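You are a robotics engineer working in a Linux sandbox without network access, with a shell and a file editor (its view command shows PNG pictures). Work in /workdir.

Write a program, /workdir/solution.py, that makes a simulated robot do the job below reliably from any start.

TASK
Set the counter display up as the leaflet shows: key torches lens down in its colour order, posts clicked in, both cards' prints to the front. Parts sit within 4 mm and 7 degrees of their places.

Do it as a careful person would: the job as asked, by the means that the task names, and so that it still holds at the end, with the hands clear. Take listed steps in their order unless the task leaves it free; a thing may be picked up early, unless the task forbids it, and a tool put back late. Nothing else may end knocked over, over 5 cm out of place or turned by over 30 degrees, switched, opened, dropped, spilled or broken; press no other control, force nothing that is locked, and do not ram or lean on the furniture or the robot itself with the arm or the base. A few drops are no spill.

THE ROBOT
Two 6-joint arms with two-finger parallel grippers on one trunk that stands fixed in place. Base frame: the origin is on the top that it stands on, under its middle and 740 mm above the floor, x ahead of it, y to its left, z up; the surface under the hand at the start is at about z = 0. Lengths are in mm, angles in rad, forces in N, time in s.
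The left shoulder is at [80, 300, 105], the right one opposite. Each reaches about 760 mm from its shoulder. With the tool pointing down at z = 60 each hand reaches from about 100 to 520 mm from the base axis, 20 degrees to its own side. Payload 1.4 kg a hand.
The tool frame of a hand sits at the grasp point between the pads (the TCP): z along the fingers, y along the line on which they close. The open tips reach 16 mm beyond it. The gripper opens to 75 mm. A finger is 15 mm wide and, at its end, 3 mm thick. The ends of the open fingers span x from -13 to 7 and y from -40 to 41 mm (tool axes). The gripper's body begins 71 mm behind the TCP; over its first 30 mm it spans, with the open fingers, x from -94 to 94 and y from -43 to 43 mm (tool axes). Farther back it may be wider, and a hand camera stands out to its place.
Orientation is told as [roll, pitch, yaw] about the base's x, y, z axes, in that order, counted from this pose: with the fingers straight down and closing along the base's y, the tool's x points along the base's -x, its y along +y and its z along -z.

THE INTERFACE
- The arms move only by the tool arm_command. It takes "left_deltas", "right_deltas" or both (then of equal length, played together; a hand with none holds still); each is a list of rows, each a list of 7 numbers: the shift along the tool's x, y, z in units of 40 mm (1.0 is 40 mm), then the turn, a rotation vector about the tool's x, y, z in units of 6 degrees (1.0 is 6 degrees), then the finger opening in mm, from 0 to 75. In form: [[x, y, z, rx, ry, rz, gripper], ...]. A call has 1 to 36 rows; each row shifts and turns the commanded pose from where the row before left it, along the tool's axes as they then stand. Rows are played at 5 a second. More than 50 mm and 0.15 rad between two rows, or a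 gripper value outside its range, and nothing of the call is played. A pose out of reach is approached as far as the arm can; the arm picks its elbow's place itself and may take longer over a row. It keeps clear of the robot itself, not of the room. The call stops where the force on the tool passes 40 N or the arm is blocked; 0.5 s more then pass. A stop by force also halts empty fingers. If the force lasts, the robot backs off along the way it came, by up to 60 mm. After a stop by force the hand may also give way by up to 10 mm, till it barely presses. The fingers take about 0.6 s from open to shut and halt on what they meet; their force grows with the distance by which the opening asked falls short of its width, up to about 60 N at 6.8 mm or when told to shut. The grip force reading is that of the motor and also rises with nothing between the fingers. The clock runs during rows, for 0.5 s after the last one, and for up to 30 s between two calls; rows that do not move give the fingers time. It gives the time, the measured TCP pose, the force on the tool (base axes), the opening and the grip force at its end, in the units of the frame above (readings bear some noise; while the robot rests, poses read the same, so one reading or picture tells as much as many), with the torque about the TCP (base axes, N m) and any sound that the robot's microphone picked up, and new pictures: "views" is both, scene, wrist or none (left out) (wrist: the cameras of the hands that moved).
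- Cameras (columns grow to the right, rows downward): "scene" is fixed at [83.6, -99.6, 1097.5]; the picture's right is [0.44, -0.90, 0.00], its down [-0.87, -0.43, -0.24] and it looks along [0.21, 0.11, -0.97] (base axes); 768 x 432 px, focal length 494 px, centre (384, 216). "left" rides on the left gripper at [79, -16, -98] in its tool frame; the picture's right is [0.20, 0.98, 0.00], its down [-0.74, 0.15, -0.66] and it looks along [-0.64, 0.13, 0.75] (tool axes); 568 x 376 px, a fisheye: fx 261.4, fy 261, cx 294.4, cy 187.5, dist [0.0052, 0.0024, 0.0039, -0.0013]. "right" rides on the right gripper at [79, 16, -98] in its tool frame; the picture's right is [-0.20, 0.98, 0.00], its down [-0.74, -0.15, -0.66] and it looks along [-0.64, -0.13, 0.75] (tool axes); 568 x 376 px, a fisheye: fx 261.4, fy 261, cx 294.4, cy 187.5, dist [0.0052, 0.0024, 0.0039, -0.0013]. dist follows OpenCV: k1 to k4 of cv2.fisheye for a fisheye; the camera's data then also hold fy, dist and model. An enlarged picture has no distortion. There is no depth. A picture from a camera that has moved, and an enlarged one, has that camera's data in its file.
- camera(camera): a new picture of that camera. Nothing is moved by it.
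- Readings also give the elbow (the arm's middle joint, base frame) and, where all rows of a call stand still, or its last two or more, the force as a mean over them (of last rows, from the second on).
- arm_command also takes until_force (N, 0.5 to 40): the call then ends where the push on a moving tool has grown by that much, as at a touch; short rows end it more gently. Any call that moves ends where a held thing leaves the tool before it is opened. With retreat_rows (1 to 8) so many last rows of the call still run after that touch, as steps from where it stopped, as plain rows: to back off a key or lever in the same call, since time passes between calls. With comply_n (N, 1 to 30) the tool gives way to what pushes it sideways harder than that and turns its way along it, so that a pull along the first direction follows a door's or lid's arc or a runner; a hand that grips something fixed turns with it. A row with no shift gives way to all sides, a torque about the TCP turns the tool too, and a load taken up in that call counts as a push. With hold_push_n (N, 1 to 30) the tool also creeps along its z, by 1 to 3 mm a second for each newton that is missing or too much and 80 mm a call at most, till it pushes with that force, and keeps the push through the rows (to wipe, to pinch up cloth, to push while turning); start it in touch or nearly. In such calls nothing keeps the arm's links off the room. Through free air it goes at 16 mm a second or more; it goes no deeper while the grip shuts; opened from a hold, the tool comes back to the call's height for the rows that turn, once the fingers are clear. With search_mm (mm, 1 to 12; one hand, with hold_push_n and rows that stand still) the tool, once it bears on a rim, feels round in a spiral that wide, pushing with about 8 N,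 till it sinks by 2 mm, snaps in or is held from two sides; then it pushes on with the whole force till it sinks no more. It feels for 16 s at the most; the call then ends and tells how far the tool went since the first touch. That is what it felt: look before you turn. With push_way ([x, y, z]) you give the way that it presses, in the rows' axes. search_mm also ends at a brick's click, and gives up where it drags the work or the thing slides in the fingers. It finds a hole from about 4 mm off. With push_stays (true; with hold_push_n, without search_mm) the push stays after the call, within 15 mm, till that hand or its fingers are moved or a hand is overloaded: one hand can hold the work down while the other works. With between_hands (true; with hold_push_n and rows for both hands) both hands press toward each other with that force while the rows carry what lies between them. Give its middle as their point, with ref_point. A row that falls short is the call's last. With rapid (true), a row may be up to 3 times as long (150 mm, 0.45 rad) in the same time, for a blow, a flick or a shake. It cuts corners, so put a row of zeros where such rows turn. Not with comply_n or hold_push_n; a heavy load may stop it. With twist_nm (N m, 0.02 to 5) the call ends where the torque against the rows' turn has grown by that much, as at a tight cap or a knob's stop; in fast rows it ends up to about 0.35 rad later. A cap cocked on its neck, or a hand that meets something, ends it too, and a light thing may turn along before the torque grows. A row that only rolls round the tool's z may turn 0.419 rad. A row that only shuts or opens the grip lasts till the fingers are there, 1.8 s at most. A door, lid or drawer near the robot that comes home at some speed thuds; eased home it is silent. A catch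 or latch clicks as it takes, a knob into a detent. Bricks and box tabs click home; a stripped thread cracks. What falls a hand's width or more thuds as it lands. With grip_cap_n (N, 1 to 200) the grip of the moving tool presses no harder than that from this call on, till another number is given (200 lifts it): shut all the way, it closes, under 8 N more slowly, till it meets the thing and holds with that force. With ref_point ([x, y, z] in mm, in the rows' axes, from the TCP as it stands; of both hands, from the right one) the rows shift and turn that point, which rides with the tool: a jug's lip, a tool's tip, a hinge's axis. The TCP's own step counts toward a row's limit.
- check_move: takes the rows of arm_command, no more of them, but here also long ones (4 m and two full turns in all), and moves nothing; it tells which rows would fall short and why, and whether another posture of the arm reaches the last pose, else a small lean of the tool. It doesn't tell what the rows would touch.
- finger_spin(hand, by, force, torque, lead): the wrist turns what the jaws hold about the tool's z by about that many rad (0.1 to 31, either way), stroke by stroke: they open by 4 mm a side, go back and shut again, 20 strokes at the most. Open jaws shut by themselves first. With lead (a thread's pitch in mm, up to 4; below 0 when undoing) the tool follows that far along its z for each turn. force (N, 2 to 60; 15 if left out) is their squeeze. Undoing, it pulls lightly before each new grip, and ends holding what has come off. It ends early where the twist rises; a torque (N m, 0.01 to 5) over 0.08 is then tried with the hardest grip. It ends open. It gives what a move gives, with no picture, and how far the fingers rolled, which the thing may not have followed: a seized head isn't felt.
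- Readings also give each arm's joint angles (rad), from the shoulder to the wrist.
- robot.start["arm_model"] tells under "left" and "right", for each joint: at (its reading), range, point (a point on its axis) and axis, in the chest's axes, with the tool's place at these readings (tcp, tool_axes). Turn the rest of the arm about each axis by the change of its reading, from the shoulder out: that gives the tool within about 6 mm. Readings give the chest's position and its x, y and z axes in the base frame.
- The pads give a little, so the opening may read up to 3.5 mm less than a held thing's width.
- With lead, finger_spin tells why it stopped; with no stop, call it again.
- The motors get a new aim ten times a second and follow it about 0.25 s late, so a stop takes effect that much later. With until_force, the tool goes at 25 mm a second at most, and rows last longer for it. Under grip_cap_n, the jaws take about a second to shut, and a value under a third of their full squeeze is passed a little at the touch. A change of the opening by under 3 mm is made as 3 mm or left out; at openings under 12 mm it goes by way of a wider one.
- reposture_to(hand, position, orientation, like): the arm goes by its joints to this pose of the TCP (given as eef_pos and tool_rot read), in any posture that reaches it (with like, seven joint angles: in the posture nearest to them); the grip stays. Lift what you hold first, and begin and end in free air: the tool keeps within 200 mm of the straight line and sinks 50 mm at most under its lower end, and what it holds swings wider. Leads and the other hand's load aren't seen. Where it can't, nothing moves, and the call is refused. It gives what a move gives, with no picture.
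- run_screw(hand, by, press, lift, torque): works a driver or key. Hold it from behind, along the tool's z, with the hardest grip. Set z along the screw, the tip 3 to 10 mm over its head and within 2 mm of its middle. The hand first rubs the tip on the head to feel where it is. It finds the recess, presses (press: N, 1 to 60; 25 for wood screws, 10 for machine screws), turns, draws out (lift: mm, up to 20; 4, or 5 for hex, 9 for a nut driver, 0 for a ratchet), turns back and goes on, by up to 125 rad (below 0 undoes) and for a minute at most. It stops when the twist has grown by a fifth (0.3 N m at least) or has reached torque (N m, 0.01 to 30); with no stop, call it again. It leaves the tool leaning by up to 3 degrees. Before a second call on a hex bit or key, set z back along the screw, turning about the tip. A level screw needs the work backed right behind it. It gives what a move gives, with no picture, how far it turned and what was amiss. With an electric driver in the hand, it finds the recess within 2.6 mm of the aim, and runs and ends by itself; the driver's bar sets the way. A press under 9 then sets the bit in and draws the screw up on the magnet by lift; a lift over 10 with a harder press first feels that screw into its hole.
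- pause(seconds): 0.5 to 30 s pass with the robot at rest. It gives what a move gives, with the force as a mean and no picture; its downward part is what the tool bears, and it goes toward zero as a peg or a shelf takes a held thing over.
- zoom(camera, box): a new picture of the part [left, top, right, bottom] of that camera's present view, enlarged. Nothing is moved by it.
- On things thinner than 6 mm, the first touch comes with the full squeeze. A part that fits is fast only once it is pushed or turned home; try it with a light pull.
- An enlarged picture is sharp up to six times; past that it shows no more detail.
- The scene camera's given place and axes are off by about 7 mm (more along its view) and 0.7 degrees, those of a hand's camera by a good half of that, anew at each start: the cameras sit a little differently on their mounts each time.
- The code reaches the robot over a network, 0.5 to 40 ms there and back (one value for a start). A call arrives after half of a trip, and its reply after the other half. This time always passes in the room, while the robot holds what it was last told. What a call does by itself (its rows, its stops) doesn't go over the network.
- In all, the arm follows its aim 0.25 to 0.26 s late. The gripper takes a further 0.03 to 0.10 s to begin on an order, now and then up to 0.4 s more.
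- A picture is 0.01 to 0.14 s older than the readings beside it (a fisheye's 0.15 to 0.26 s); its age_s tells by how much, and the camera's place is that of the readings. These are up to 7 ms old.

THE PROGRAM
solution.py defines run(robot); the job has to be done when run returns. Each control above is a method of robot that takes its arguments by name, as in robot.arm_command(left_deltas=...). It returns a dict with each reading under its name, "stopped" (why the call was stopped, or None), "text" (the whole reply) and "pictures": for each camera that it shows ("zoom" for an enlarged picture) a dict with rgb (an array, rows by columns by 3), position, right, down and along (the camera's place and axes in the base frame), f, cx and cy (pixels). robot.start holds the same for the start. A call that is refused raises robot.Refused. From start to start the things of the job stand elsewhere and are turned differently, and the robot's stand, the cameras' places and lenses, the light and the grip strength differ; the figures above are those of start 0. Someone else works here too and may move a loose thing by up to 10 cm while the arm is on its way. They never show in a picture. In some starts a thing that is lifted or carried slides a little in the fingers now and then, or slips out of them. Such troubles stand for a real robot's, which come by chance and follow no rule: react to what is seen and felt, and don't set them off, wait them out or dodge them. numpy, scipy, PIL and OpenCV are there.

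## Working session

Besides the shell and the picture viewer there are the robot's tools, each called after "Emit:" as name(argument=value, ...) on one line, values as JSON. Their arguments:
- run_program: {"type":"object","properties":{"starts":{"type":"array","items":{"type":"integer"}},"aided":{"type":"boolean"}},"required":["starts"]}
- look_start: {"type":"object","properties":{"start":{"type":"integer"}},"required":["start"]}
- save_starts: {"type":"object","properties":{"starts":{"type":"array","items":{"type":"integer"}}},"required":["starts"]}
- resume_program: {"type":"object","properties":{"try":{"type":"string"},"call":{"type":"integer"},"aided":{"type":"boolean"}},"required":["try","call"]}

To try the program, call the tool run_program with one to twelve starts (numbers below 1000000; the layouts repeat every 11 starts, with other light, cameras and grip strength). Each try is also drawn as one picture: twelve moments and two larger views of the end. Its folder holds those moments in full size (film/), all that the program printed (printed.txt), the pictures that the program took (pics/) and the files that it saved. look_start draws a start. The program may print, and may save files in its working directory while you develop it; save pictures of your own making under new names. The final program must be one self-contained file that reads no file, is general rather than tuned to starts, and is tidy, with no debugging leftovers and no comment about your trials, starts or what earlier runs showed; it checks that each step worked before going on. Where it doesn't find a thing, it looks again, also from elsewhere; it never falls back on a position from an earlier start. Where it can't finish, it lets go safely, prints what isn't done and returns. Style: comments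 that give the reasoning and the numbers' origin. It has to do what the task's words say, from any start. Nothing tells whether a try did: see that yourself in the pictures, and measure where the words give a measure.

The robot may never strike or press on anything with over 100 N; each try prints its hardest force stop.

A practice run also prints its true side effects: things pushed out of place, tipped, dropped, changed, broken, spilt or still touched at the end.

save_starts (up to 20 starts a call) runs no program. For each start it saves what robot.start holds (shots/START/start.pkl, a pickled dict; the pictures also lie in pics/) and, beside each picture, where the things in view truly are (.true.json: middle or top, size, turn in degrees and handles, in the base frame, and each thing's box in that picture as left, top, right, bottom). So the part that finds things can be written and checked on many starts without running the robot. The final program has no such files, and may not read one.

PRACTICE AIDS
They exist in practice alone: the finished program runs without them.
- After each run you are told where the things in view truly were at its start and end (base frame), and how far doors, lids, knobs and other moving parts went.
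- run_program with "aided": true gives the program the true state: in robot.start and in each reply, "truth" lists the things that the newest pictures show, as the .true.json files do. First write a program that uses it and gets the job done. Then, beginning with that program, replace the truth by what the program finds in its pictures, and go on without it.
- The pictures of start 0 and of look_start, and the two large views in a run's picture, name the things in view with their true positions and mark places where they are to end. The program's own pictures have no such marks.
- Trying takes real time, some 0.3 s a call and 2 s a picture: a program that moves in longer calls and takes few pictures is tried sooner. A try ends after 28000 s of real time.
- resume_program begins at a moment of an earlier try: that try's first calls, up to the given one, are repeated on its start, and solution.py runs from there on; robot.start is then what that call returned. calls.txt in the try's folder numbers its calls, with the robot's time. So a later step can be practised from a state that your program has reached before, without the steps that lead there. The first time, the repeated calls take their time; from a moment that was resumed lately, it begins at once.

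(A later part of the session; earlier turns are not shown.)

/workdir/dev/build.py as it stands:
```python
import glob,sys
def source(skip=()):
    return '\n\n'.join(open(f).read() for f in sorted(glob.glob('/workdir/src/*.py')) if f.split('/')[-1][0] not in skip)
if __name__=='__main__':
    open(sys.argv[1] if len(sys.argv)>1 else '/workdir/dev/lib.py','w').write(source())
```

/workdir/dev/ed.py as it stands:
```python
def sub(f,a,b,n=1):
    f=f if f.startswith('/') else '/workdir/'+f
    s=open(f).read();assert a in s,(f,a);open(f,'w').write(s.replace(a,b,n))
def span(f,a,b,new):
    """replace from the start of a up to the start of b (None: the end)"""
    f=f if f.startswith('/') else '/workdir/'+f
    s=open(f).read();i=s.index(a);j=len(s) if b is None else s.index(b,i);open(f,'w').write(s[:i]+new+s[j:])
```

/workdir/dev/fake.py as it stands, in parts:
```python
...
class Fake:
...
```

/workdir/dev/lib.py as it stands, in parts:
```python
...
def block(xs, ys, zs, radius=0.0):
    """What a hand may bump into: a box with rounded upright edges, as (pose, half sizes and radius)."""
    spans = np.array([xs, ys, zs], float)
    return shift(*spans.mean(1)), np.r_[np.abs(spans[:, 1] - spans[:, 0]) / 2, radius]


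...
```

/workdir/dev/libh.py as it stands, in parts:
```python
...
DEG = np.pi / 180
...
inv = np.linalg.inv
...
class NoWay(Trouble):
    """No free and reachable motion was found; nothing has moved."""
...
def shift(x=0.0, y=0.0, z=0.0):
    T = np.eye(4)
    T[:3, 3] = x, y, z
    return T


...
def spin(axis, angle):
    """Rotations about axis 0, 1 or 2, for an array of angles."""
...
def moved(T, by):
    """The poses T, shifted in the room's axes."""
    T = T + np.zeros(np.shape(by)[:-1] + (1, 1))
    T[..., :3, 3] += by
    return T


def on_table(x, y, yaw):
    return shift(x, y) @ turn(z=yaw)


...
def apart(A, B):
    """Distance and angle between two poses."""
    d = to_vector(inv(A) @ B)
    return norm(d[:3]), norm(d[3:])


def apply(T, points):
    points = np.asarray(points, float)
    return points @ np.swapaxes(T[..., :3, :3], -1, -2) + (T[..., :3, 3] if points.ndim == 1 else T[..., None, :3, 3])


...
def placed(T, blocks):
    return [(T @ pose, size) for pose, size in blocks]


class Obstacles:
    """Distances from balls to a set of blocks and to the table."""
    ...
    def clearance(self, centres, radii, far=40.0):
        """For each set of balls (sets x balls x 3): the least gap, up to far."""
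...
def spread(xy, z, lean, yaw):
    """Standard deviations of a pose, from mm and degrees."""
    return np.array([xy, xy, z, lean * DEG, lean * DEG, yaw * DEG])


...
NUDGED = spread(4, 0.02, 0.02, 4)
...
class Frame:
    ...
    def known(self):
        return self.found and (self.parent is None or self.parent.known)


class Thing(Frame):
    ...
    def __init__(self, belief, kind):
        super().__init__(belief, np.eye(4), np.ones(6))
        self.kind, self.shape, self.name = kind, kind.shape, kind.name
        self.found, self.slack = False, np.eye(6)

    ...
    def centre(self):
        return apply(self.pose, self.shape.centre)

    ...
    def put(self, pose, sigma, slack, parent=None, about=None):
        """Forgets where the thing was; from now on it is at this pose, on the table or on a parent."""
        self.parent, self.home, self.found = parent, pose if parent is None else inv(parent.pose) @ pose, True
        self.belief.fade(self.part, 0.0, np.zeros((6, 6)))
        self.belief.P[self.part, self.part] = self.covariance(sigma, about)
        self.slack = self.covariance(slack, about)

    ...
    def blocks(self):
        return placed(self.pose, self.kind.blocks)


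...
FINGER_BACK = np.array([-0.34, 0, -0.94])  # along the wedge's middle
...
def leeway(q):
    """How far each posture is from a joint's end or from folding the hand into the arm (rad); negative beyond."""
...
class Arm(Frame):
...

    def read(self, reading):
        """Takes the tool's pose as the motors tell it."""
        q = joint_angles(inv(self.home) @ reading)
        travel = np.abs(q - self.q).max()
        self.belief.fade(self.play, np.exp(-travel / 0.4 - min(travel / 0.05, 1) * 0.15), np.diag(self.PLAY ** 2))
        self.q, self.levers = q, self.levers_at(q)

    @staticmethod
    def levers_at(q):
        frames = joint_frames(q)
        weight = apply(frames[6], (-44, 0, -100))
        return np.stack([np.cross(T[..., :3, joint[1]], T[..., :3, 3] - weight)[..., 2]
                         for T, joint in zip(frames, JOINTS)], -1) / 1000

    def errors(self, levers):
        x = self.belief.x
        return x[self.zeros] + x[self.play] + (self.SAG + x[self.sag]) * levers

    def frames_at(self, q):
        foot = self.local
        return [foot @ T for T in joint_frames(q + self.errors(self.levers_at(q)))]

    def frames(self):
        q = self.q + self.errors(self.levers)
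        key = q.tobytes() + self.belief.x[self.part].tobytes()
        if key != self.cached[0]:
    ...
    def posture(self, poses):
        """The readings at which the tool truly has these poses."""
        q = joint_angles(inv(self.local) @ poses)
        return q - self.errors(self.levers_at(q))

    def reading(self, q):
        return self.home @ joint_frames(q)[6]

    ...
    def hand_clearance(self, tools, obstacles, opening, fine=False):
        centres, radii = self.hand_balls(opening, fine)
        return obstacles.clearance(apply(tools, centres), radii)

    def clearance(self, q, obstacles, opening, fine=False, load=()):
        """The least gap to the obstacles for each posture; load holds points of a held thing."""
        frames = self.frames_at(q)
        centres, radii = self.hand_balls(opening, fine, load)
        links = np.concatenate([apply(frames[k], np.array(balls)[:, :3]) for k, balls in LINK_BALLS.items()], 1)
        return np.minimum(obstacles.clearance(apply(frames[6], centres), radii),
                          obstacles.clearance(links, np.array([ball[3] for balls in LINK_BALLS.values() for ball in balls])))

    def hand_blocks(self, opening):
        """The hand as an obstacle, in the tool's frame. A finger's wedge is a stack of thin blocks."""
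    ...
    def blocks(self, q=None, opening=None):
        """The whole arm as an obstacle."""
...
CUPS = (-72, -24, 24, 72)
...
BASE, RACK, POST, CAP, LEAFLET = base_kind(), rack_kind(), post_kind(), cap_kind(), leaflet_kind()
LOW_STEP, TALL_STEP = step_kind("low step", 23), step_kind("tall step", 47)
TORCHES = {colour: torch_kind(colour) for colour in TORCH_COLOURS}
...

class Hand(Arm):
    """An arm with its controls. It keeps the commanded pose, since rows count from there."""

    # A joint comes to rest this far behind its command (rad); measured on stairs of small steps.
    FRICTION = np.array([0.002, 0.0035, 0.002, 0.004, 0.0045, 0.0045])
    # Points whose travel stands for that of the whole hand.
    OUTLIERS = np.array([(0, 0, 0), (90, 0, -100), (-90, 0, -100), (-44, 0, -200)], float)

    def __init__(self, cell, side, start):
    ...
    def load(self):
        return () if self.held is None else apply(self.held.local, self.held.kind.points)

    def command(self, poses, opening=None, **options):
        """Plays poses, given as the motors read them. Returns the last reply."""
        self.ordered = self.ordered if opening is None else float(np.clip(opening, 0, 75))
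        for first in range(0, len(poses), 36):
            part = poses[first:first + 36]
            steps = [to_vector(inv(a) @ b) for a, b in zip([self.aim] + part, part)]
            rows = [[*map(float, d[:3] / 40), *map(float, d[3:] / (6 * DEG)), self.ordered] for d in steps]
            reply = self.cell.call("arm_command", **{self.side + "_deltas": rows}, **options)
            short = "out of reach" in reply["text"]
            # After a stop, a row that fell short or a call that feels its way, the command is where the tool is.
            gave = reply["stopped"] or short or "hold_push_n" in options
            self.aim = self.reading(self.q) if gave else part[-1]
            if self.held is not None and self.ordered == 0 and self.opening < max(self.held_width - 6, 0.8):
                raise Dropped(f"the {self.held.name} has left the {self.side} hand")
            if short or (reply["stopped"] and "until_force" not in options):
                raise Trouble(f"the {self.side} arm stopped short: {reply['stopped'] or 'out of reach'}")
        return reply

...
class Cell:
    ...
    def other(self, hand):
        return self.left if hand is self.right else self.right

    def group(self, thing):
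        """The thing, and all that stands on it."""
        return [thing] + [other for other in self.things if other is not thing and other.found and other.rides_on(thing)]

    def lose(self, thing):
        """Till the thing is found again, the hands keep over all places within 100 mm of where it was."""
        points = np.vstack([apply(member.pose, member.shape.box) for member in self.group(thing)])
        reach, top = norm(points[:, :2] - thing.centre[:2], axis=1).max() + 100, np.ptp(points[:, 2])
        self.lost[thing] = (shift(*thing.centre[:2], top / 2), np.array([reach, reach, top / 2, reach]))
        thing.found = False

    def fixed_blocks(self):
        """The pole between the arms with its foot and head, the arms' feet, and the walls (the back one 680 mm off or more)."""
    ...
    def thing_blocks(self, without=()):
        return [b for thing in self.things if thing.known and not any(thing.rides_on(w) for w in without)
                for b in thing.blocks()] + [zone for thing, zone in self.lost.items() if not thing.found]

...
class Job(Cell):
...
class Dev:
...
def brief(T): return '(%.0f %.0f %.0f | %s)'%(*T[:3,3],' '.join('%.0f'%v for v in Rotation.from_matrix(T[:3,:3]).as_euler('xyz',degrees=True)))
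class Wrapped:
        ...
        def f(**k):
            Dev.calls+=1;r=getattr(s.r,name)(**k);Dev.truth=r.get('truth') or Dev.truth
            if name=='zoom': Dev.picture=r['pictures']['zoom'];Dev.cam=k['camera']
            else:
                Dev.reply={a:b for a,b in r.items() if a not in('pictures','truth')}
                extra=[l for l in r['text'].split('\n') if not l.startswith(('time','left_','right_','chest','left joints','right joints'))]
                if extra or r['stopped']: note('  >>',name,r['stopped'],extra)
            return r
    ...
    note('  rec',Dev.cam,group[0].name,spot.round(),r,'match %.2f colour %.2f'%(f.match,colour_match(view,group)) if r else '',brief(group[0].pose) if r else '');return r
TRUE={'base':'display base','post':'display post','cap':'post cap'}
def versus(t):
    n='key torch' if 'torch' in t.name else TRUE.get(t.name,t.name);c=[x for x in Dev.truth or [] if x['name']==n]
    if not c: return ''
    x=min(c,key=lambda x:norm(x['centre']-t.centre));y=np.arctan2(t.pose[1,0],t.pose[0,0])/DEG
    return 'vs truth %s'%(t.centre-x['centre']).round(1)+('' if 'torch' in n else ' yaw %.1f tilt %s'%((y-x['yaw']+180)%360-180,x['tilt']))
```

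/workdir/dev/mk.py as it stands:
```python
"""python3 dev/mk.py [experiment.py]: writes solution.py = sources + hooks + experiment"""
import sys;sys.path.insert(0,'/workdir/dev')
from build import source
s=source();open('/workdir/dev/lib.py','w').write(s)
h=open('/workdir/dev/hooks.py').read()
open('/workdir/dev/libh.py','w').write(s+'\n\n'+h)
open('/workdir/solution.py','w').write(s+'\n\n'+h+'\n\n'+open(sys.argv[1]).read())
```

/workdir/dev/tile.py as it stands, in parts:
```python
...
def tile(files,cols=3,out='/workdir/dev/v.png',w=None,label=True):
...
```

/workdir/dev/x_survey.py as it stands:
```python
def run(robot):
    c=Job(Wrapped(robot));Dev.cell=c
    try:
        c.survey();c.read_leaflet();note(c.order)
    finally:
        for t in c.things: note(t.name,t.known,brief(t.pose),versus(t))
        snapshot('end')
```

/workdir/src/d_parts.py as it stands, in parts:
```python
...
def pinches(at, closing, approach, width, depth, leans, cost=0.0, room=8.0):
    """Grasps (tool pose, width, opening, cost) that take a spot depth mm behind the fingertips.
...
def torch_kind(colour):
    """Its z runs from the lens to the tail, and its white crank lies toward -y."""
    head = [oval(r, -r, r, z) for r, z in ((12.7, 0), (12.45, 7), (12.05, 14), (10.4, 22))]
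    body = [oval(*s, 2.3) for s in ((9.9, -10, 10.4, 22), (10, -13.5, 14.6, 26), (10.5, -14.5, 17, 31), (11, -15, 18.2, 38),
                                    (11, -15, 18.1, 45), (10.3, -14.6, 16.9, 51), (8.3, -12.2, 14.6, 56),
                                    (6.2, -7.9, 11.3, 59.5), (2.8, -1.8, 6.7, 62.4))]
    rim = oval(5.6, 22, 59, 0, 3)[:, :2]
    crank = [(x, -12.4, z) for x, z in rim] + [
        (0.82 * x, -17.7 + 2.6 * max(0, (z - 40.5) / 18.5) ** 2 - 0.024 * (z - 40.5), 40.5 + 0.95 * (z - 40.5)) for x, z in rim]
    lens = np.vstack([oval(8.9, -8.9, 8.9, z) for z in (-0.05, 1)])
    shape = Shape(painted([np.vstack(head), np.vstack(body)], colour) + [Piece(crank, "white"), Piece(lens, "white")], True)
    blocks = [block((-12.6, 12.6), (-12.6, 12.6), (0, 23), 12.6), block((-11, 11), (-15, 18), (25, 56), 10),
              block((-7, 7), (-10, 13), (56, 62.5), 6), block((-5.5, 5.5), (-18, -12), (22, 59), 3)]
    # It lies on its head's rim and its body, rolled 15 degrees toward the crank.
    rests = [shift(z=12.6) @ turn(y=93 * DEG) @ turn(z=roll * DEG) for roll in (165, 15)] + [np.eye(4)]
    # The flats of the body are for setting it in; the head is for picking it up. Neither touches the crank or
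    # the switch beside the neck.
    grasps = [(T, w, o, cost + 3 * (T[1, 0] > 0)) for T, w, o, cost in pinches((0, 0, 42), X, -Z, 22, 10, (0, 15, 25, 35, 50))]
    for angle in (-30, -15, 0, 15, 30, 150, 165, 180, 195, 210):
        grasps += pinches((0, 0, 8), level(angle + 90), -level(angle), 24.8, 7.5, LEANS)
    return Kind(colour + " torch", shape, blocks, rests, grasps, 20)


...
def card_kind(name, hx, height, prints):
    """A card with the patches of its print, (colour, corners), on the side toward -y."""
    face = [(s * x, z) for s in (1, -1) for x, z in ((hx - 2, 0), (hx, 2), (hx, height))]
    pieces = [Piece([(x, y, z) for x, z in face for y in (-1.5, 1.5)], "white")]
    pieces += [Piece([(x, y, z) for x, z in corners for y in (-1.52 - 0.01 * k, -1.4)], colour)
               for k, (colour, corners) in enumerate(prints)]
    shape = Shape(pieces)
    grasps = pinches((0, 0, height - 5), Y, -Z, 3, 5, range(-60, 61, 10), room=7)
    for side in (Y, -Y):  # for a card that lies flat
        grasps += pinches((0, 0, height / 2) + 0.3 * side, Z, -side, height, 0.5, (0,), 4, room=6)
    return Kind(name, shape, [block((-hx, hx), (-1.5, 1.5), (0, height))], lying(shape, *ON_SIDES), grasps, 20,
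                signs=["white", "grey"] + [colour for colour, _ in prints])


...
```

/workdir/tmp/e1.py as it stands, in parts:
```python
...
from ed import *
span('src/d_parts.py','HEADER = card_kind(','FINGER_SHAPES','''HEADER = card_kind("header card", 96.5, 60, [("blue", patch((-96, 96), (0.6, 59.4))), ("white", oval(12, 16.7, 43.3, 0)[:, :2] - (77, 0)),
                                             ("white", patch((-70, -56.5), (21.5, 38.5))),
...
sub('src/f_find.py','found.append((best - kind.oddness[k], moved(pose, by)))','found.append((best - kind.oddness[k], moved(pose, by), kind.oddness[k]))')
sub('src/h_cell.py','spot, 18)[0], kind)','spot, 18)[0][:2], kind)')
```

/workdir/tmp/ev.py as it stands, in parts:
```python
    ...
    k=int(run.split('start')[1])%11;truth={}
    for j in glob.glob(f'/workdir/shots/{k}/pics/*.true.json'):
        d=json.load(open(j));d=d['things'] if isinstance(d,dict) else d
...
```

```bash
cd /workdir; cat > src/i_plan.py <<'EOF'
# ----------------------------------------------------------------------------
# Choosing hands and grasps
# ----------------------------------------------------------------------------
class Seat:
    """Where a part belongs: its pose on a parent (None for the table), and how deep it goes in there."""

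    def __init__(self, parent, local, depth=0.0, guides=()):
        self.parent, self.local, self.depth, self.guides = parent, local, depth, guides

    @property
    def pose(self):
        return self.local if self.parent is None else self.parent.pose @ self.local

    def miss(self, thing):
        """How far a thing's middle and its turn are off."""
        middle = shift(*thing.shape.centre)
        return min((apart(self.pose @ twin @ middle, thing.pose @ middle) for twin in thing.kind.twins), key=lambda m: m[1])


def shortfall(value, least, ample):
    """A cost that is 0 from ample on, grows to 4 at least, and bars what lies under that."""
    return np.where(value > least, 4 * (np.maximum(ample - value, 0) / (ample - least)) ** 2, np.inf)


class Plan:
    """The next step that brings a thing toward its seat.

    Working back from the seat, it keeps for each hand and grasp the cost of finishing and the step that begins
    it: setting the thing in, handing it over, or laying it on the table to take it anew. A torch lies on the
    flats by which it has to be set in, and many parts lie out of the reach of the hand that sets them."""

    def __init__(self, cell, thing, whim=0.0):
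        self.cell, self.thing, self.whim = cell, thing, whim
        self.holder = thing.parent if isinstance(thing.parent, Hand) else None
        self.grasps = thing.kind.grasps + ([] if self.holder is None else [self.holder.grasp()])
        self.tools, self.widths, self.openings, costs = map(np.array, zip(*self.grasps))
        self.obstacles = Obstacles(cell.fixed_blocks() + cell.thing_blocks([thing]))
        own = Obstacles(placed(inv(thing.pose), [b for member in cell.group(thing) for b in member.blocks()]), -np.inf)
        self.costs = {}
        for hand in cell.hands.values():
            gaps = np.minimum(hand.hand_clearance(self.tools, own, self.openings, True),
                              hand.hand_clearance(self.tools, own, self.widths + 8, True))
            self.costs[hand] = np.where(gaps > 1, costs + whim * cell.random.random(len(costs)), np.inf)
            if self.holder:
                self.costs[hand][-1] = 0 if hand is self.holder else np.inf

    def access(self, hand, poses, lift, openings):
        """What it costs to have the thing at each pose in each grasp, and lifted from there (poses x grasps)."""
        tools = np.asarray(poses)[:, None] @ self.tools
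        able = np.isfinite(self.costs[hand]) & (apply(tools, (-44, 0, -100))[..., 2] > 50)
        q = hand.posture(np.array([tools[able], moved(tools[able], lift * Z)]))
        costs, openings = shortfall(leeway(q).min(0), 0.03, 0.25), np.broadcast_to(openings, able.shape)[able]
        reached = np.flatnonzero(np.isfinite(costs))
        for k in np.array_split(reached, range(1000, len(reached), 1000)) if len(reached) else ():
            costs[k] += shortfall(np.minimum(hand.clearance(q[0, k], self.obstacles, openings[k], True),
                                             hand.clearance(q[1, k], self.obstacles, openings[k]) + 1), 0.8, 6)
        result = np.full(able.shape, np.inf)
        result[able] = costs
        return result + self.whim * self.cell.random.random((len(result), 1))

    def taking(self, hand, poses, lift=30):
        return self.access(hand, poses, lift, self.openings) + self.costs[hand]

    def leaving(self, hand, poses, lift=30):
        return self.access(hand, poses, lift, self.widths + 2 * RELEASE)

    def offer(self, hand, costs, step):
        """Keeps the best of some ways to finish (ways x grasps) where they beat the ones known."""
        for grasp in np.flatnonzero(costs.min(0) < self.finish[hand]):
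            way = costs[:, grasp].argmin()
            self.finish[hand][grasp], self.steps[hand][grasp] = costs[way, grasp], step(way)

    def handovers(self, giver, taker, wanted):
        """Tries poses in the air between the arms, for the taker's best grasps and the giver's wanted ones."""
        random, worth = self.cell.random, self.finish[taker] + self.costs[taker]
        tools = moved(np.tile(np.eye(4), (2500, 1, 1)), random.uniform((150, -110, 90), (340, 110, 210), (2500, 3)))
        tools[:, :3, :3] = Rotation.from_quat(random.normal(size=(2500, 4))).as_matrix()
        back = shift(*40 * FINGER_BACK)
        costs = shortfall(leeway(taker.posture(np.array([tools, tools @ back]))).min(0), 0.05, 0.3)
        tools, costs = tools[np.isfinite(costs)], costs[np.isfinite(costs)]
        for second in [k for k in np.argsort(worth)[:8] if np.isfinite(worth[k])]:
            hand = Obstacles(placed(self.tools[second], taker.hand_blocks(self.openings[second])), -np.inf)
            pair = shortfall(giver.hand_clearance(self.tools, hand, self.widths + 2 * RELEASE, True), 3, 12)
            firsts, poses = np.flatnonzero(np.isfinite(pair) & wanted), tools @ inv(self.tools[second])
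            held = poses[:, None] @ self.tools[firsts]
            q = giver.posture(np.array([held, held @ back]))
            total = np.full((len(poses), len(self.tools)), np.inf)
            total[:, firsts] = shortfall(leeway(q).min(0), 0.05, 0.3) + costs[:, None] + pair[firsts] + worth[second] + 4
            # The rest of the arms is checked only for the best few poses of each grasp.
            checked = np.full(total.shape, np.inf)
            for k, first in enumerate(firsts):
                best = [way for way in np.argsort(total[:, first])[:6] if total[way, first] < self.finish[giver][first]]
                if best:
                    gaps = np.minimum(giver.clearance(q[0, best, k], self.obstacles, 75),
                                      taker.clearance(taker.posture(tools[best]), self.obstacles, 75))
                    checked[best, first] = total[best, first] + shortfall(gaps, 15, 35)
            self.offer(giver, checked, lambda way: ("hand over", poses[way], self.grasps[second]))

    def free_poses(self, rest, poses, least, ample):
        """What it costs to lay the thing at these poses, for the room that it has round it."""
        points = apply(poses @ rest, self.thing.kind.points)
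        gaps = Obstacles(self.cell.fixed_blocks() + self.cell.thing_blocks([self.thing]), -np.inf).clearance(points, 0, ample)
        return shortfall(gaps, least, ample)

    def set_downs(self):
        """Tries free places on the table, in each rest in which the thing is no more than twice as high as wide."""
        kind, random, finish = self.thing.kind, self.cell.random, {hand: costs.copy() for hand, costs in self.finish.items()}
        for rest, oddness in zip(kind.rests, kind.oddness):
            size = np.ptp(apply(rest, kind.shape.box), axis=0)
            if size[2] > 2 * size[:2].min():
                continue
            x, y, yaw = random.uniform((150, -450, 0), (470, 450, 2 * np.pi), (900, 3)).T
            poses = moved(spin(2, yaw), np.c_[x, y, 0 * x]) @ shift(*-apply(rest, kind.shape.centre)[:2])
            costs = self.free_poses(rest, poses, 15, 45) + 10 * oddness + 6
            best = np.argsort(costs)[:min(250, np.isfinite(costs).sum())]
            if len(best):
                poses, costs = poses[best] @ rest, costs[best]
                costs += np.min([(self.taking(hand, poses) + finish[hand]).min(1) for hand in finish], 0)
                for hand in finish:
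                    self.offer(hand, self.leaving(hand, poses) + costs[:, None], lambda way: ("lay down", Seat(None, poses[way])))

    def next_step(self, seat, detours=True):
        """The hand, and what it is to do: (hand, "take", grasp) or the step that begins the cheapest finish."""
        thing, hands, count = self.thing, list(self.cell.hands.values()), len(self.tools)
        self.finish, self.steps = {hand: np.full(count, np.inf) for hand in hands}, {hand: {} for hand in hands}
        if self.holder:
            begin = {hand: np.where(np.arange(count) == count - 1, self.costs[hand], np.inf) for hand in hands}
        else:
            begin = {hand: self.taking(hand, [thing.pose], self.cell.depth_of(thing) + 20)[0] for hand in hands}
        goals = [seat.pose @ twin for twin in thing.kind.twins]
        for hand in hands:
            self.offer(hand, self.leaving(hand, goals, seat.depth + 12), lambda way: ("set in", seat, thing.kind.twins[way]))
        # Each round lets the thing change hands or grasps once more; that is worth it only while the way is dear.
        for limit in (7, 16, 26, 40):
            cost, hand, grasp = min(((begin[hand] + self.finish[hand]).min(), k, (begin[hand] + self.finish[hand]).argmin())
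                                    for k, hand in enumerate(hands))
            if cost < limit or limit == 40 or not detours:
                break
            if limit == 7:
                for giver, taker in (hands, hands[::-1]):
                    self.handovers(giver, taker, np.isfinite(self.costs[giver]))
            else:
                self.set_downs()
        if not np.isfinite(cost):
            raise NoWay(f"no grasp brings the {thing.name} to its place")
        self.cost = cost
        return (hands[hand], *(self.steps[hands[hand]][grasp] if self.holder else ("take", self.grasps[grasp])))
EOF
python3 - <<'EOF'
import sys;sys.path.insert(0,'/workdir/dev')
from ed import *
sub('src/g_hand.py','class Hand(Arm):','''# How far each finger opens to let go (mm): the pads give 1.75 mm, and the hand springs a little when it is free.
RELEASE = 4.0


class Hand(Arm):''')
sub('src/g_hand.py','''    def command(self''','''    def grasp(self):
        """The present hold, told like one of a kind's grasps."""
        return inv(self.held.local), self.held_width, min(self.held_width + 2 * RELEASE, 75), 0.0

    def command(self''')
sub('src/h_cell.py','''    def lose(self''','''    @staticmethod
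    def depth_of(thing):
        """How far a thing has to rise to be clear of the seat that it stands in."""
        if not isinstance(thing.parent, Thing):
            return 0.0
        near = Obstacles(thing.parent.blocks() + [b for other in thing.guides for b in other.blocks()], -np.inf)
        rises = np.arange(0, 80, 2.0)
        points = apply(moved(thing.pose, np.outer(rises, Z)), thing.kind.points)
        return rises[np.argmax(near.clearance(points, 0) > 0)]

    def lose(self''')
sub('src/b_belief.py','self.found, self.slack = False, np.eye(6)','self.found, self.slack, self.guides = False, np.eye(6), ()')
EOF
cat > dev/world.py <<'EOF'
"""an offline world from the truth of a saved start, for the planner"""
import sys,json,glob;sys.path.insert(0,'/workdir/dev')
import libh as L
from libh import *
from fake import Fake
LEAF={0:(553,125)}
def truth(k):
    out={}
    for j in glob.glob(f'/workdir/shots/{k}/pics/*.true.json'):
        d=json.load(open(j));d=d['things'] if isinstance(d,dict) else d
        for t in d: out[t['name'],tuple(np.round(t['centre']))]=t
    return list(out.values())
def world(k):
    c=Job(Fake(k,L));T=truth(k);Dev.cell=c;s=spread(.3,.02,.02,.3)
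    def of(n): return [t for t in T if t['name']==n]
    def flat(t): return on_table(*t['centre'][:2],t['yaw']*DEG)
    R={0:(415,-363,-82),1:(534,-256,-92),2:(529,-472,-93),3:(411,-564,-94),4:(437,-169,-90),5:(488,-566,-61),6:(489,-526,-103),7:(432,-414,-116),8:(373,-379,-114),9:(472,-65,-70),10:(561,-508,-109)}[k]
    c.rack.put(on_table(R[0],R[1],R[2]*DEG),s,NUDGED)
    for t,n in ((c.base,'display base'),(c.low_step,'low step'),(c.tall_step,'tall step')): t.put(flat(of(n)[0]),s,NUDGED)
    for t,x in zip(c.caps,of('post cap')): t.put(flat(x),s,NUDGED)
    r=np.random.default_rng(k)
    for t,x in zip(c.torches,of('key torch')):
        rest=t.kind.rests[0];t.put(on_table(*x['centre'][:2],r.uniform(-.45,.3))@shift(*-apply(rest,t.shape.centre)[:2])@rest,s,NUDGED)
    ys=[t.centre[1] for t in c.torches if t.known];c.leaflet.put(on_table(553,np.mean(ys)-60,-90*DEG),s,NUDGED)
    c.side_wall=min(-440,R[1]-310);c.far_left=max(ys)+200
    for h in c.hands.values(): h.read(h.reading(h.rest));h.aim=h.reading(h.rest);c.robot.T[h.side]=h.aim
    return c
EOF
python3 dev/mk.py dev/x_survey.py; cat > tmp/p1.py <<'EOF'
import sys;sys.path.insert(0,'/workdir/dev')
from world import *
c=world(2);print([(t.name,t.known) for t in c.things if not t.known]);print(brief(c.torches[0].pose))
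# where can the base stand so that the right arm reaches every seat?
for t in c.things:
    if t.parent is None: t.found=False
c.side_wall=-900
s=spread(.3,.02,.02,.3)
def fitness(T):
    out=[]
    for t in c.things:
        if t.parent is not c.rack or 1: t.found=False
    c.base.put(T,s,NUDGED)
    seq=[(c.low_step,(0,-29.1,9.8),4.9),(c.tall_step,(0,20.9,9.8),4.9)]+[(c.torches[k],(CUPS[k%4],(20.9,-29.1)[k//4],9.8+(32,8)[k//4]),15) for k in range(8)]
    seq+=[(c.posts[0],(-100,59.05,9.8),20.2),(c.posts[1],(100,59.05,9.8),20.2),(c.header,(0,59.05,101.8),63),(c.caps[0],(-100,59.05,152),13),(c.caps[1],(100,59.05,152),13),(c.price,(0,-63.2,9.8),9.8)]
    for t,p,d in seq:
        t.put(T@shift(*p),s,NUDGED,c.base);P=Plan(c,t);h=c.right
        out.append((P.leaving(h,[t.pose@w for w in t.kind.twins],d+12)+P.costs[h]).min())
    return np.array(out)
for r in (200,240,280,320,360,400,440):
    for dy in (-60,-30,0,30,60,90,180):
        az=20*DEG;f=fitness(on_table(60+r*np.cos(az),-300+r*np.sin(az),az+(dy-90)*DEG));print(r,dy,'%.1f'%f.sum(),np.array2string(f,precision=1))
EOF
cd tmp; time python3 p1.py
```

```text
[]
(388 -6 13 | 101 -75 64)
200 -60 inf [0.8 0.6 0.  0.  0.  2.2 0.  0.  0.4 4.  0.1 1.8 1.1 0.2 inf inf]
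200 -30 inf [0.8 0.  0.  0.  1.1 2.7 0.  0.7 inf inf 0.1 0.2 inf 0.2 inf inf]
200 0 inf [0.9 0.  0.4 0.9 0.9 0.4 3.2 inf inf 3.2 0.1 0.1 inf 3.6 3.6 inf]
200 30 inf [0.8 0.  2.7 1.1 0.  0.  inf inf 0.7 0.  0.2 0.1 inf inf 0.2 inf]
200 60 inf [0.8 0.6 2.2 0.  0.  0.  4.  0.4 0.  0.  1.8 0.1 1.1 inf 0.2 inf]
200 90 inf [0.8 1.6 3.1 0.4 0.  0.  2.8 0.1 0.  0.  inf 0.1 1.  inf 0.2 inf]
200 180 inf [0.8 0.  5.  inf inf 5.  3.4 3.6 3.6 3.4 0.8 0.8 inf inf inf inf]
240 -60 inf [0.8 0.  0.  0.  0.  0.3 0.  0.  0.  0.8 0.1 0.1 0.5 0.2 3.2 inf]
240 -30 inf [0.8 0.  0.  0.  0.  0.5 0.  0.  1.1 4.2 0.1 0.1 inf 0.2 inf inf]
240 0 inf [0.9 0.  0.  0.  0.  0.  0.7 1.7 1.7 0.7 0.1 0.1 inf 6.4 6.4 inf]
240 30 inf [0.8 0.  0.5 0.  0.  0.  4.2 1.1 0.  0.  0.1 0.1 inf inf 0.2 inf]
240 60 inf [0.8 0.  0.3 0.  0.  0.  0.8 0.  0.  0.  0.1 0.1 0.5 3.2 0.2 inf]
240 90 inf [0.8 0.4 0.5 0.  0.  0.  0.2 0.  0.  0.  3.5 0.1 0.2 3.  0.2 inf]
240 180 inf [0.8 0.  3.4 4.  4.  3.4 3.  3.  3.  3.  0.1 0.1 inf 3.9 3.9 inf]
280 -60 inf [0.8 0.  0.  0.  0.  0.  0.  0.  0.  0.  0.1 0.1 0.5 0.2 0.9 inf]
280 -30 inf [0.8 0.  0.  0.  0.  0.  0.  0.  0.1 0.7 0.1 0.1 inf 0.3 inf inf]
280 0 inf [0.8 0.  0.  0.  0.  0.  0.  0.4 0.4 0.  0.1 0.1 inf inf inf inf]
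280 30 inf [0.8 0.  0.  0.  0.  0.  0.7 0.1 0.  0.  0.1 0.1 inf inf 0.3 inf]
280 60 inf [0.8 0.  0.  0.  0.  0.  0.  0.  0.  0.  0.1 0.1 0.5 0.9 0.2 inf]
280 90 inf [0.8 0.  0.1 0.  0.  0.2 0.  0.  0.  0.  1.8 0.1 0.2 1.6 0.2 inf]
280 180 inf [0.8 0.  3.  3.  3.  3.  3.  3.  3.  3.  0.1 0.1 inf 3.5 3.5 inf]
320 -60 inf [0.8 0.  0.  0.  0.  0.  0.  0.  0.  0.  0.2 0.1 0.5 0.2 0.2 inf]
320 -30 inf [0.8 0.  0.  0.  0.  0.  0.  0.  0.  0.  0.4 0.1 4.4 1.3 inf inf]
320 0 inf [0.8 0.  0.  0.  0.  0.  0.  0.  0.  0.  0.1 0.1 inf inf inf inf]
320 30 inf [0.8 0.  0.  0.  0.  0.  0.  0.  0.  0.  0.1 0.4 4.4 inf 1.3 inf]
320 60 inf [0.8 0.  0.  0.  0.  0.  0.  0.  0.  0.  0.1 0.2 0.5 0.2 0.2 inf]
320 90 inf [0.8 0.  0.  0.  0.2 1.2 0.  0.  0.  0.4 0.2 0.1 0.2 0.3 0.2 inf]
320 180 inf [0.8 0.  3.  3.  3.  3.  3.  3.  3.  3.  0.1 0.1 inf 3.6 3.6 inf]
360 -60 inf [0.8 0.  0.1 0.  0.  0.  0.  0.  0.  0.  0.4 0.1 0.5 1.9 0.2 inf]
360 -30 inf [0.8 0.  0.  0.  0.  0.  0.  0.  0.  0.  0.4 0.1 3.5 2.6 inf inf]
360 0 inf [0.8 0.  0.  0.  0.  0.  0.  0.  0.  0.  0.1 0.1 inf inf inf inf]
360 30 inf [0.8 0.  0.  0.  0.  0.  0.  0.  0.  0.  0.1 0.4 3.5 inf 2.6 inf]
360 60 inf [0.8 0.  0.  0.  0.  0.1 0.  0.  0.  0.  0.1 0.4 0.5 0.2 1.9 inf]
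360 90 inf [0.8 0.  0.  0.1 0.9 inf 0.  0.  0.2 1.6 0.1 0.4 0.2 0.2 0.2 inf]
360 180 inf [0.8 0.  3.  3.  3.  3.  3.  3.  3.  3.  0.1 0.1 inf 6.4 6.4 inf]
400 -60 inf [0.8 0.  0.3 0.1 0.  0.  0.1 0.  0.  0.  0.9 0.1 0.5 2.6 0.2 inf]
400 -30 inf [0.8 0.  0.1 0.  0.  0.  0.  0.  0.  0.  0.9 0.1 4.  7.2 inf inf]
400 0 inf [0.8 0.  0.  0.  0.  0.  0.  0.  0.  0.  0.4 0.4 inf inf inf inf]
400 30 inf [0.8 0.  0.  0.  0.  0.1 0.  0.  0.  0.  0.1 0.9 4.  inf 7.2 inf]
400 60 inf [0.8 0.  0.  0.  0.1 0.3 0.  0.  0.  0.1 0.1 0.9 0.5 0.2 2.6 inf]
400 90 inf [0.8 0.  0.1 0.7 3.6 inf 0.  0.1 1.1 inf 0.1 0.4 0.2 0.2 2.6 inf]
400 180 inf [0.8 0.  3.  3.  3.  3.  3.  3.  3.  3.  0.1 0.1 inf inf inf inf]
440 -60 inf [0.8 0.  1.  0.2 0.1 0.  0.3 0.1 0.  0.  0.9 0.3 1.  inf 0.2 inf]
440 -30 inf [0.8 0.  0.2 0.1 0.  0.  0.  0.  0.  0.  0.9 0.4 inf inf inf inf]
440 0 inf [0.8 0.7 0.1 0.  0.  0.1 0.  0.  0.  0.  0.4 0.4 inf inf inf inf]
440 30 inf [0.8 0.  0.  0.  0.1 0.2 0.  0.  0.  0.  0.4 0.9 inf inf inf inf]
440 60 inf [0.8 0.  0.  0.1 0.2 1.  0.  0.  0.1 0.3 0.3 0.9 1.  0.2 inf inf]
440 90 inf [0.8 0.  0.5 2.8 inf inf 0.1 0.8 inf inf 0.1 0.9 0.5 0.2 2.6 inf]
440 180 inf [0.8 0.  3.  3.  3.  3.  3.  3.  3.  3.  0.1 0.1 inf inf inf inf]
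real	0m43.648s
user	1m17.686s
sys	0m5.141s
```

```bash
cd /workdir; python3 - <<'EOF'
import sys;sys.path.insert(0,'/workdir/dev')
from ed import *
sub('src/g_hand.py','''# How far each finger opens to let go (mm): the pads give 1.75 mm, and the hand springs a little when it is free.
RELEASE = 4.0
''','''def released(width):
    """The opening that lets go: 4 mm a side, less for a card, which has the torches close behind it."""
    return np.minimum(width + np.minimum(width + 2, 8), 75)
''')
sub('src/g_hand.py','min(self.held_width + 2 * RELEASE, 75)','released(self.held_width)')
sub('src/i_plan.py','self.widths + 2 * RELEASE','released(self.widths)',5)
sub('src/d_parts.py','block((-5.5, 5.5), (-18, -12), (22, 59), 3)]','block((-5, 5), (-18, -12), (22, 50), 3), block((-4, 4), (-16.4, -12), (50, 59), 2)]')
sub('src/d_parts.py','''    grasps = pinches((0, 0, height - 5), Y, -Z, 3, 5, range(-60, 61, 10), room=7)
''','''    depth = height / 10
    grasps = pinches((0, 0, height - depth), Y, -Z, 3, depth, range(-60, 61, 10), room=7)
''')
EOF
python3 dev/mk.py dev/x_survey.py; cd tmp; python3 - <<'EOF'
s=open('p1.py').read()
s=s.replace('(200,240,280,320,360,400,440)','(250,280,320,360,400)').replace('(-60,-30,0,30,60,90,180)','(40,50,60,70,80,90,100,120)')
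open('p1.py','w').write(s)
EOF
OMP_NUM_THREADS=1 python3 p1.py
```

```text
[]
(388 -6 13 | 101 -75 64)
250 40 inf [0.8 0.  0.4 0.  0.  0.  2.4 0.4 0.  0.  0.1 0.1 2.3 inf 0.2 1.3]
250 50 inf [0.8 0.  0.3 0.  0.  0.  1.3 0.  0.  0.  0.1 0.1 0.9 inf 0.2 1.5]
250 60 6.0 [0.8 0.  0.  0.  0.  0.  0.4 0.  0.  0.  0.1 0.1 0.5 2.4 0.2 1.5]
250 70 4.6 [0.8 0.  0.  0.  0.  0.  0.1 0.  0.  0.  0.4 0.1 0.4 1.3 0.2 1.3]
250 80 4.0 [0.8 0.2 0.  0.  0.  0.  0.  0.  0.  0.  0.6 0.1 0.2 0.7 0.2 1.3]
250 90 8.9 [0.8 0.4 0.3 0.  0.  0.  0.1 0.  0.  0.  3.  0.1 0.2 2.8 0.2 1. ]
250 100 inf [0.8 0.4 0.8 0.4 0.2 0.3 0.4 0.4 0.2 0.  inf 0.1 0.2 inf 0.2 1. ]
250 120 24.1 [0.8 0.4 2.7 0.8 0.4 0.4 3.2 3.  3.  1.8 3.1 0.1 0.4 2.8 0.2 1. ]
280 40 inf [0.8 0.  0.  0.  0.  0.  0.5 0.  0.  0.  0.1 0.2 1.3 inf 0.2 1. ]
280 50 5.5 [0.8 0.  0.  0.  0.  0.  0.4 0.  0.  0.  0.1 0.1 0.6 2.4 0.2 1. ]
280 60 3.5 [0.8 0.  0.  0.  0.  0.  0.  0.  0.  0.  0.1 0.1 0.5 0.9 0.2 1. ]
280 70 2.8 [0.8 0.  0.  0.  0.  0.  0.  0.  0.  0.  0.2 0.1 0.3 0.3 0.2 1. ]
280 80 2.5 [0.8 0.  0.  0.  0.  0.  0.  0.  0.  0.  0.1 0.1 0.2 0.2 0.2 1. ]
280 90 6.0 [0.8 0.  0.1 0.  0.  0.2 0.  0.  0.  0.  1.8 0.1 0.2 1.6 0.2 1. ]
280 100 9.8 [0.8 0.  0.5 0.3 0.3 0.5 0.4 0.4 0.1 0.2 2.8 0.1 0.2 2.2 0.2 1. ]
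280 120 21.4 [0.8 0.  3.  1.2 0.5 0.4 3.  3.  3.  2.1 1.6 0.1 0.2 1.2 0.2 1. ]
320 40 7.7 [0.8 0.  0.  0.  0.  0.  0.  0.  0.  0.  0.1 0.4 1.  4.2 0.3 1. ]
320 50 3.8 [0.8 0.  0.  0.  0.  0.  0.  0.  0.  0.  0.1 0.4 0.5 0.9 0.2 1. ]
320 60 3.0 [0.8 0.  0.  0.  0.  0.  0.  0.  0.  0.  0.1 0.2 0.5 0.2 0.2 1. ]
320 70 2.6 [0.8 0.  0.  0.  0.  0.1 0.  0.  0.  0.  0.1 0.1 0.2 0.2 0.2 1. ]
320 80 2.9 [0.8 0.  0.  0.  0.  0.4 0.  0.  0.  0.  0.1 0.1 0.2 0.2 0.2 1. ]
320 90 4.6 [0.8 0.  0.  0.  0.2 1.2 0.  0.  0.  0.4 0.2 0.1 0.2 0.3 0.2 1. ]
320 100 7.7 [0.8 0.  0.4 0.3 0.5 1.3 0.4 0.4 0.2 0.4 1.  0.1 0.2 0.9 0.2 1. ]
320 120 20.4 [0.8 0.  3.  1.7 0.8 0.7 3.  3.  3.  2.5 0.2 0.1 0.2 0.2 0.2 1. ]
360 40 8.5 [0.8 0.  0.  0.  0.  0.  0.  0.  0.  0.  0.1 0.4 1.  2.7 2.6 1. ]
360 50 6.2 [0.8 0.  0.  0.  0.  0.1 0.  0.  0.  0.  0.1 0.4 0.5 0.7 2.6 1. ]
360 60 4.9 [0.8 0.  0.  0.  0.  0.1 0.  0.  0.  0.  0.1 0.4 0.5 0.2 1.9 1. ]
360 70 3.6 [0.8 0.  0.  0.  0.  0.3 0.  0.  0.  0.1 0.1 0.4 0.3 0.2 0.5 1. ]
360 80 5.8 [0.8 0.  0.  0.  0.2 1.9 0.  0.  0.  0.9 0.1 0.4 0.2 0.2 0.2 1. ]
360 90 inf [0.8 0.  0.  0.1 0.9 inf 0.  0.  0.2 1.6 0.1 0.4 0.2 0.2 0.2 1. ]
360 100 10.6 [0.8 0.  0.3 0.4 1.  3.9 0.4 0.2 0.4 1.4 0.1 0.1 0.2 0.2 0.2 1. ]
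360 120 22.6 [0.8 0.  3.  2.2 1.2 1.9 3.  3.  3.  2.8 0.1 0.1 0.2 0.2 0.2 1. ]
400 40 9.0 [0.8 0.  0.  0.  0.  0.1 0.  0.  0.  0.  0.1 0.9 1.1 1.9 3.1 1. ]
400 50 7.1 [0.8 0.  0.  0.  0.  0.1 0.  0.  0.  0.  0.1 0.9 0.9 0.7 2.6 1. ]
400 60 6.6 [0.8 0.  0.  0.  0.1 0.3 0.  0.  0.  0.1 0.1 0.9 0.5 0.2 2.6 1. ]
400 70 7.9 [0.8 0.  0.  0.  0.1 1.  0.  0.  0.  0.7 0.1 0.9 0.5 0.2 2.6 1. ]
400 80 inf [0.8 0.  0.  0.1 1.1 inf 0.  0.  0.5 inf 0.1 0.4 0.2 0.2 2.6 1. ]
400 90 inf [0.8 0.  0.1 0.7 3.6 inf 0.  0.1 1.1 inf 0.1 0.4 0.2 0.2 2.6 1. ]
400 100 inf [0.8 0.  0.4 0.8 3.  inf 0.4 0.4 1.  6.8 0.1 0.4 0.2 0.2 2.6 1. ]
400 120 25.4 [0.8 0.  3.  2.6 1.6 3.3 3.  3.  3.  3.1 0.1 0.4 0.2 0.2 0.2 1. ]
```

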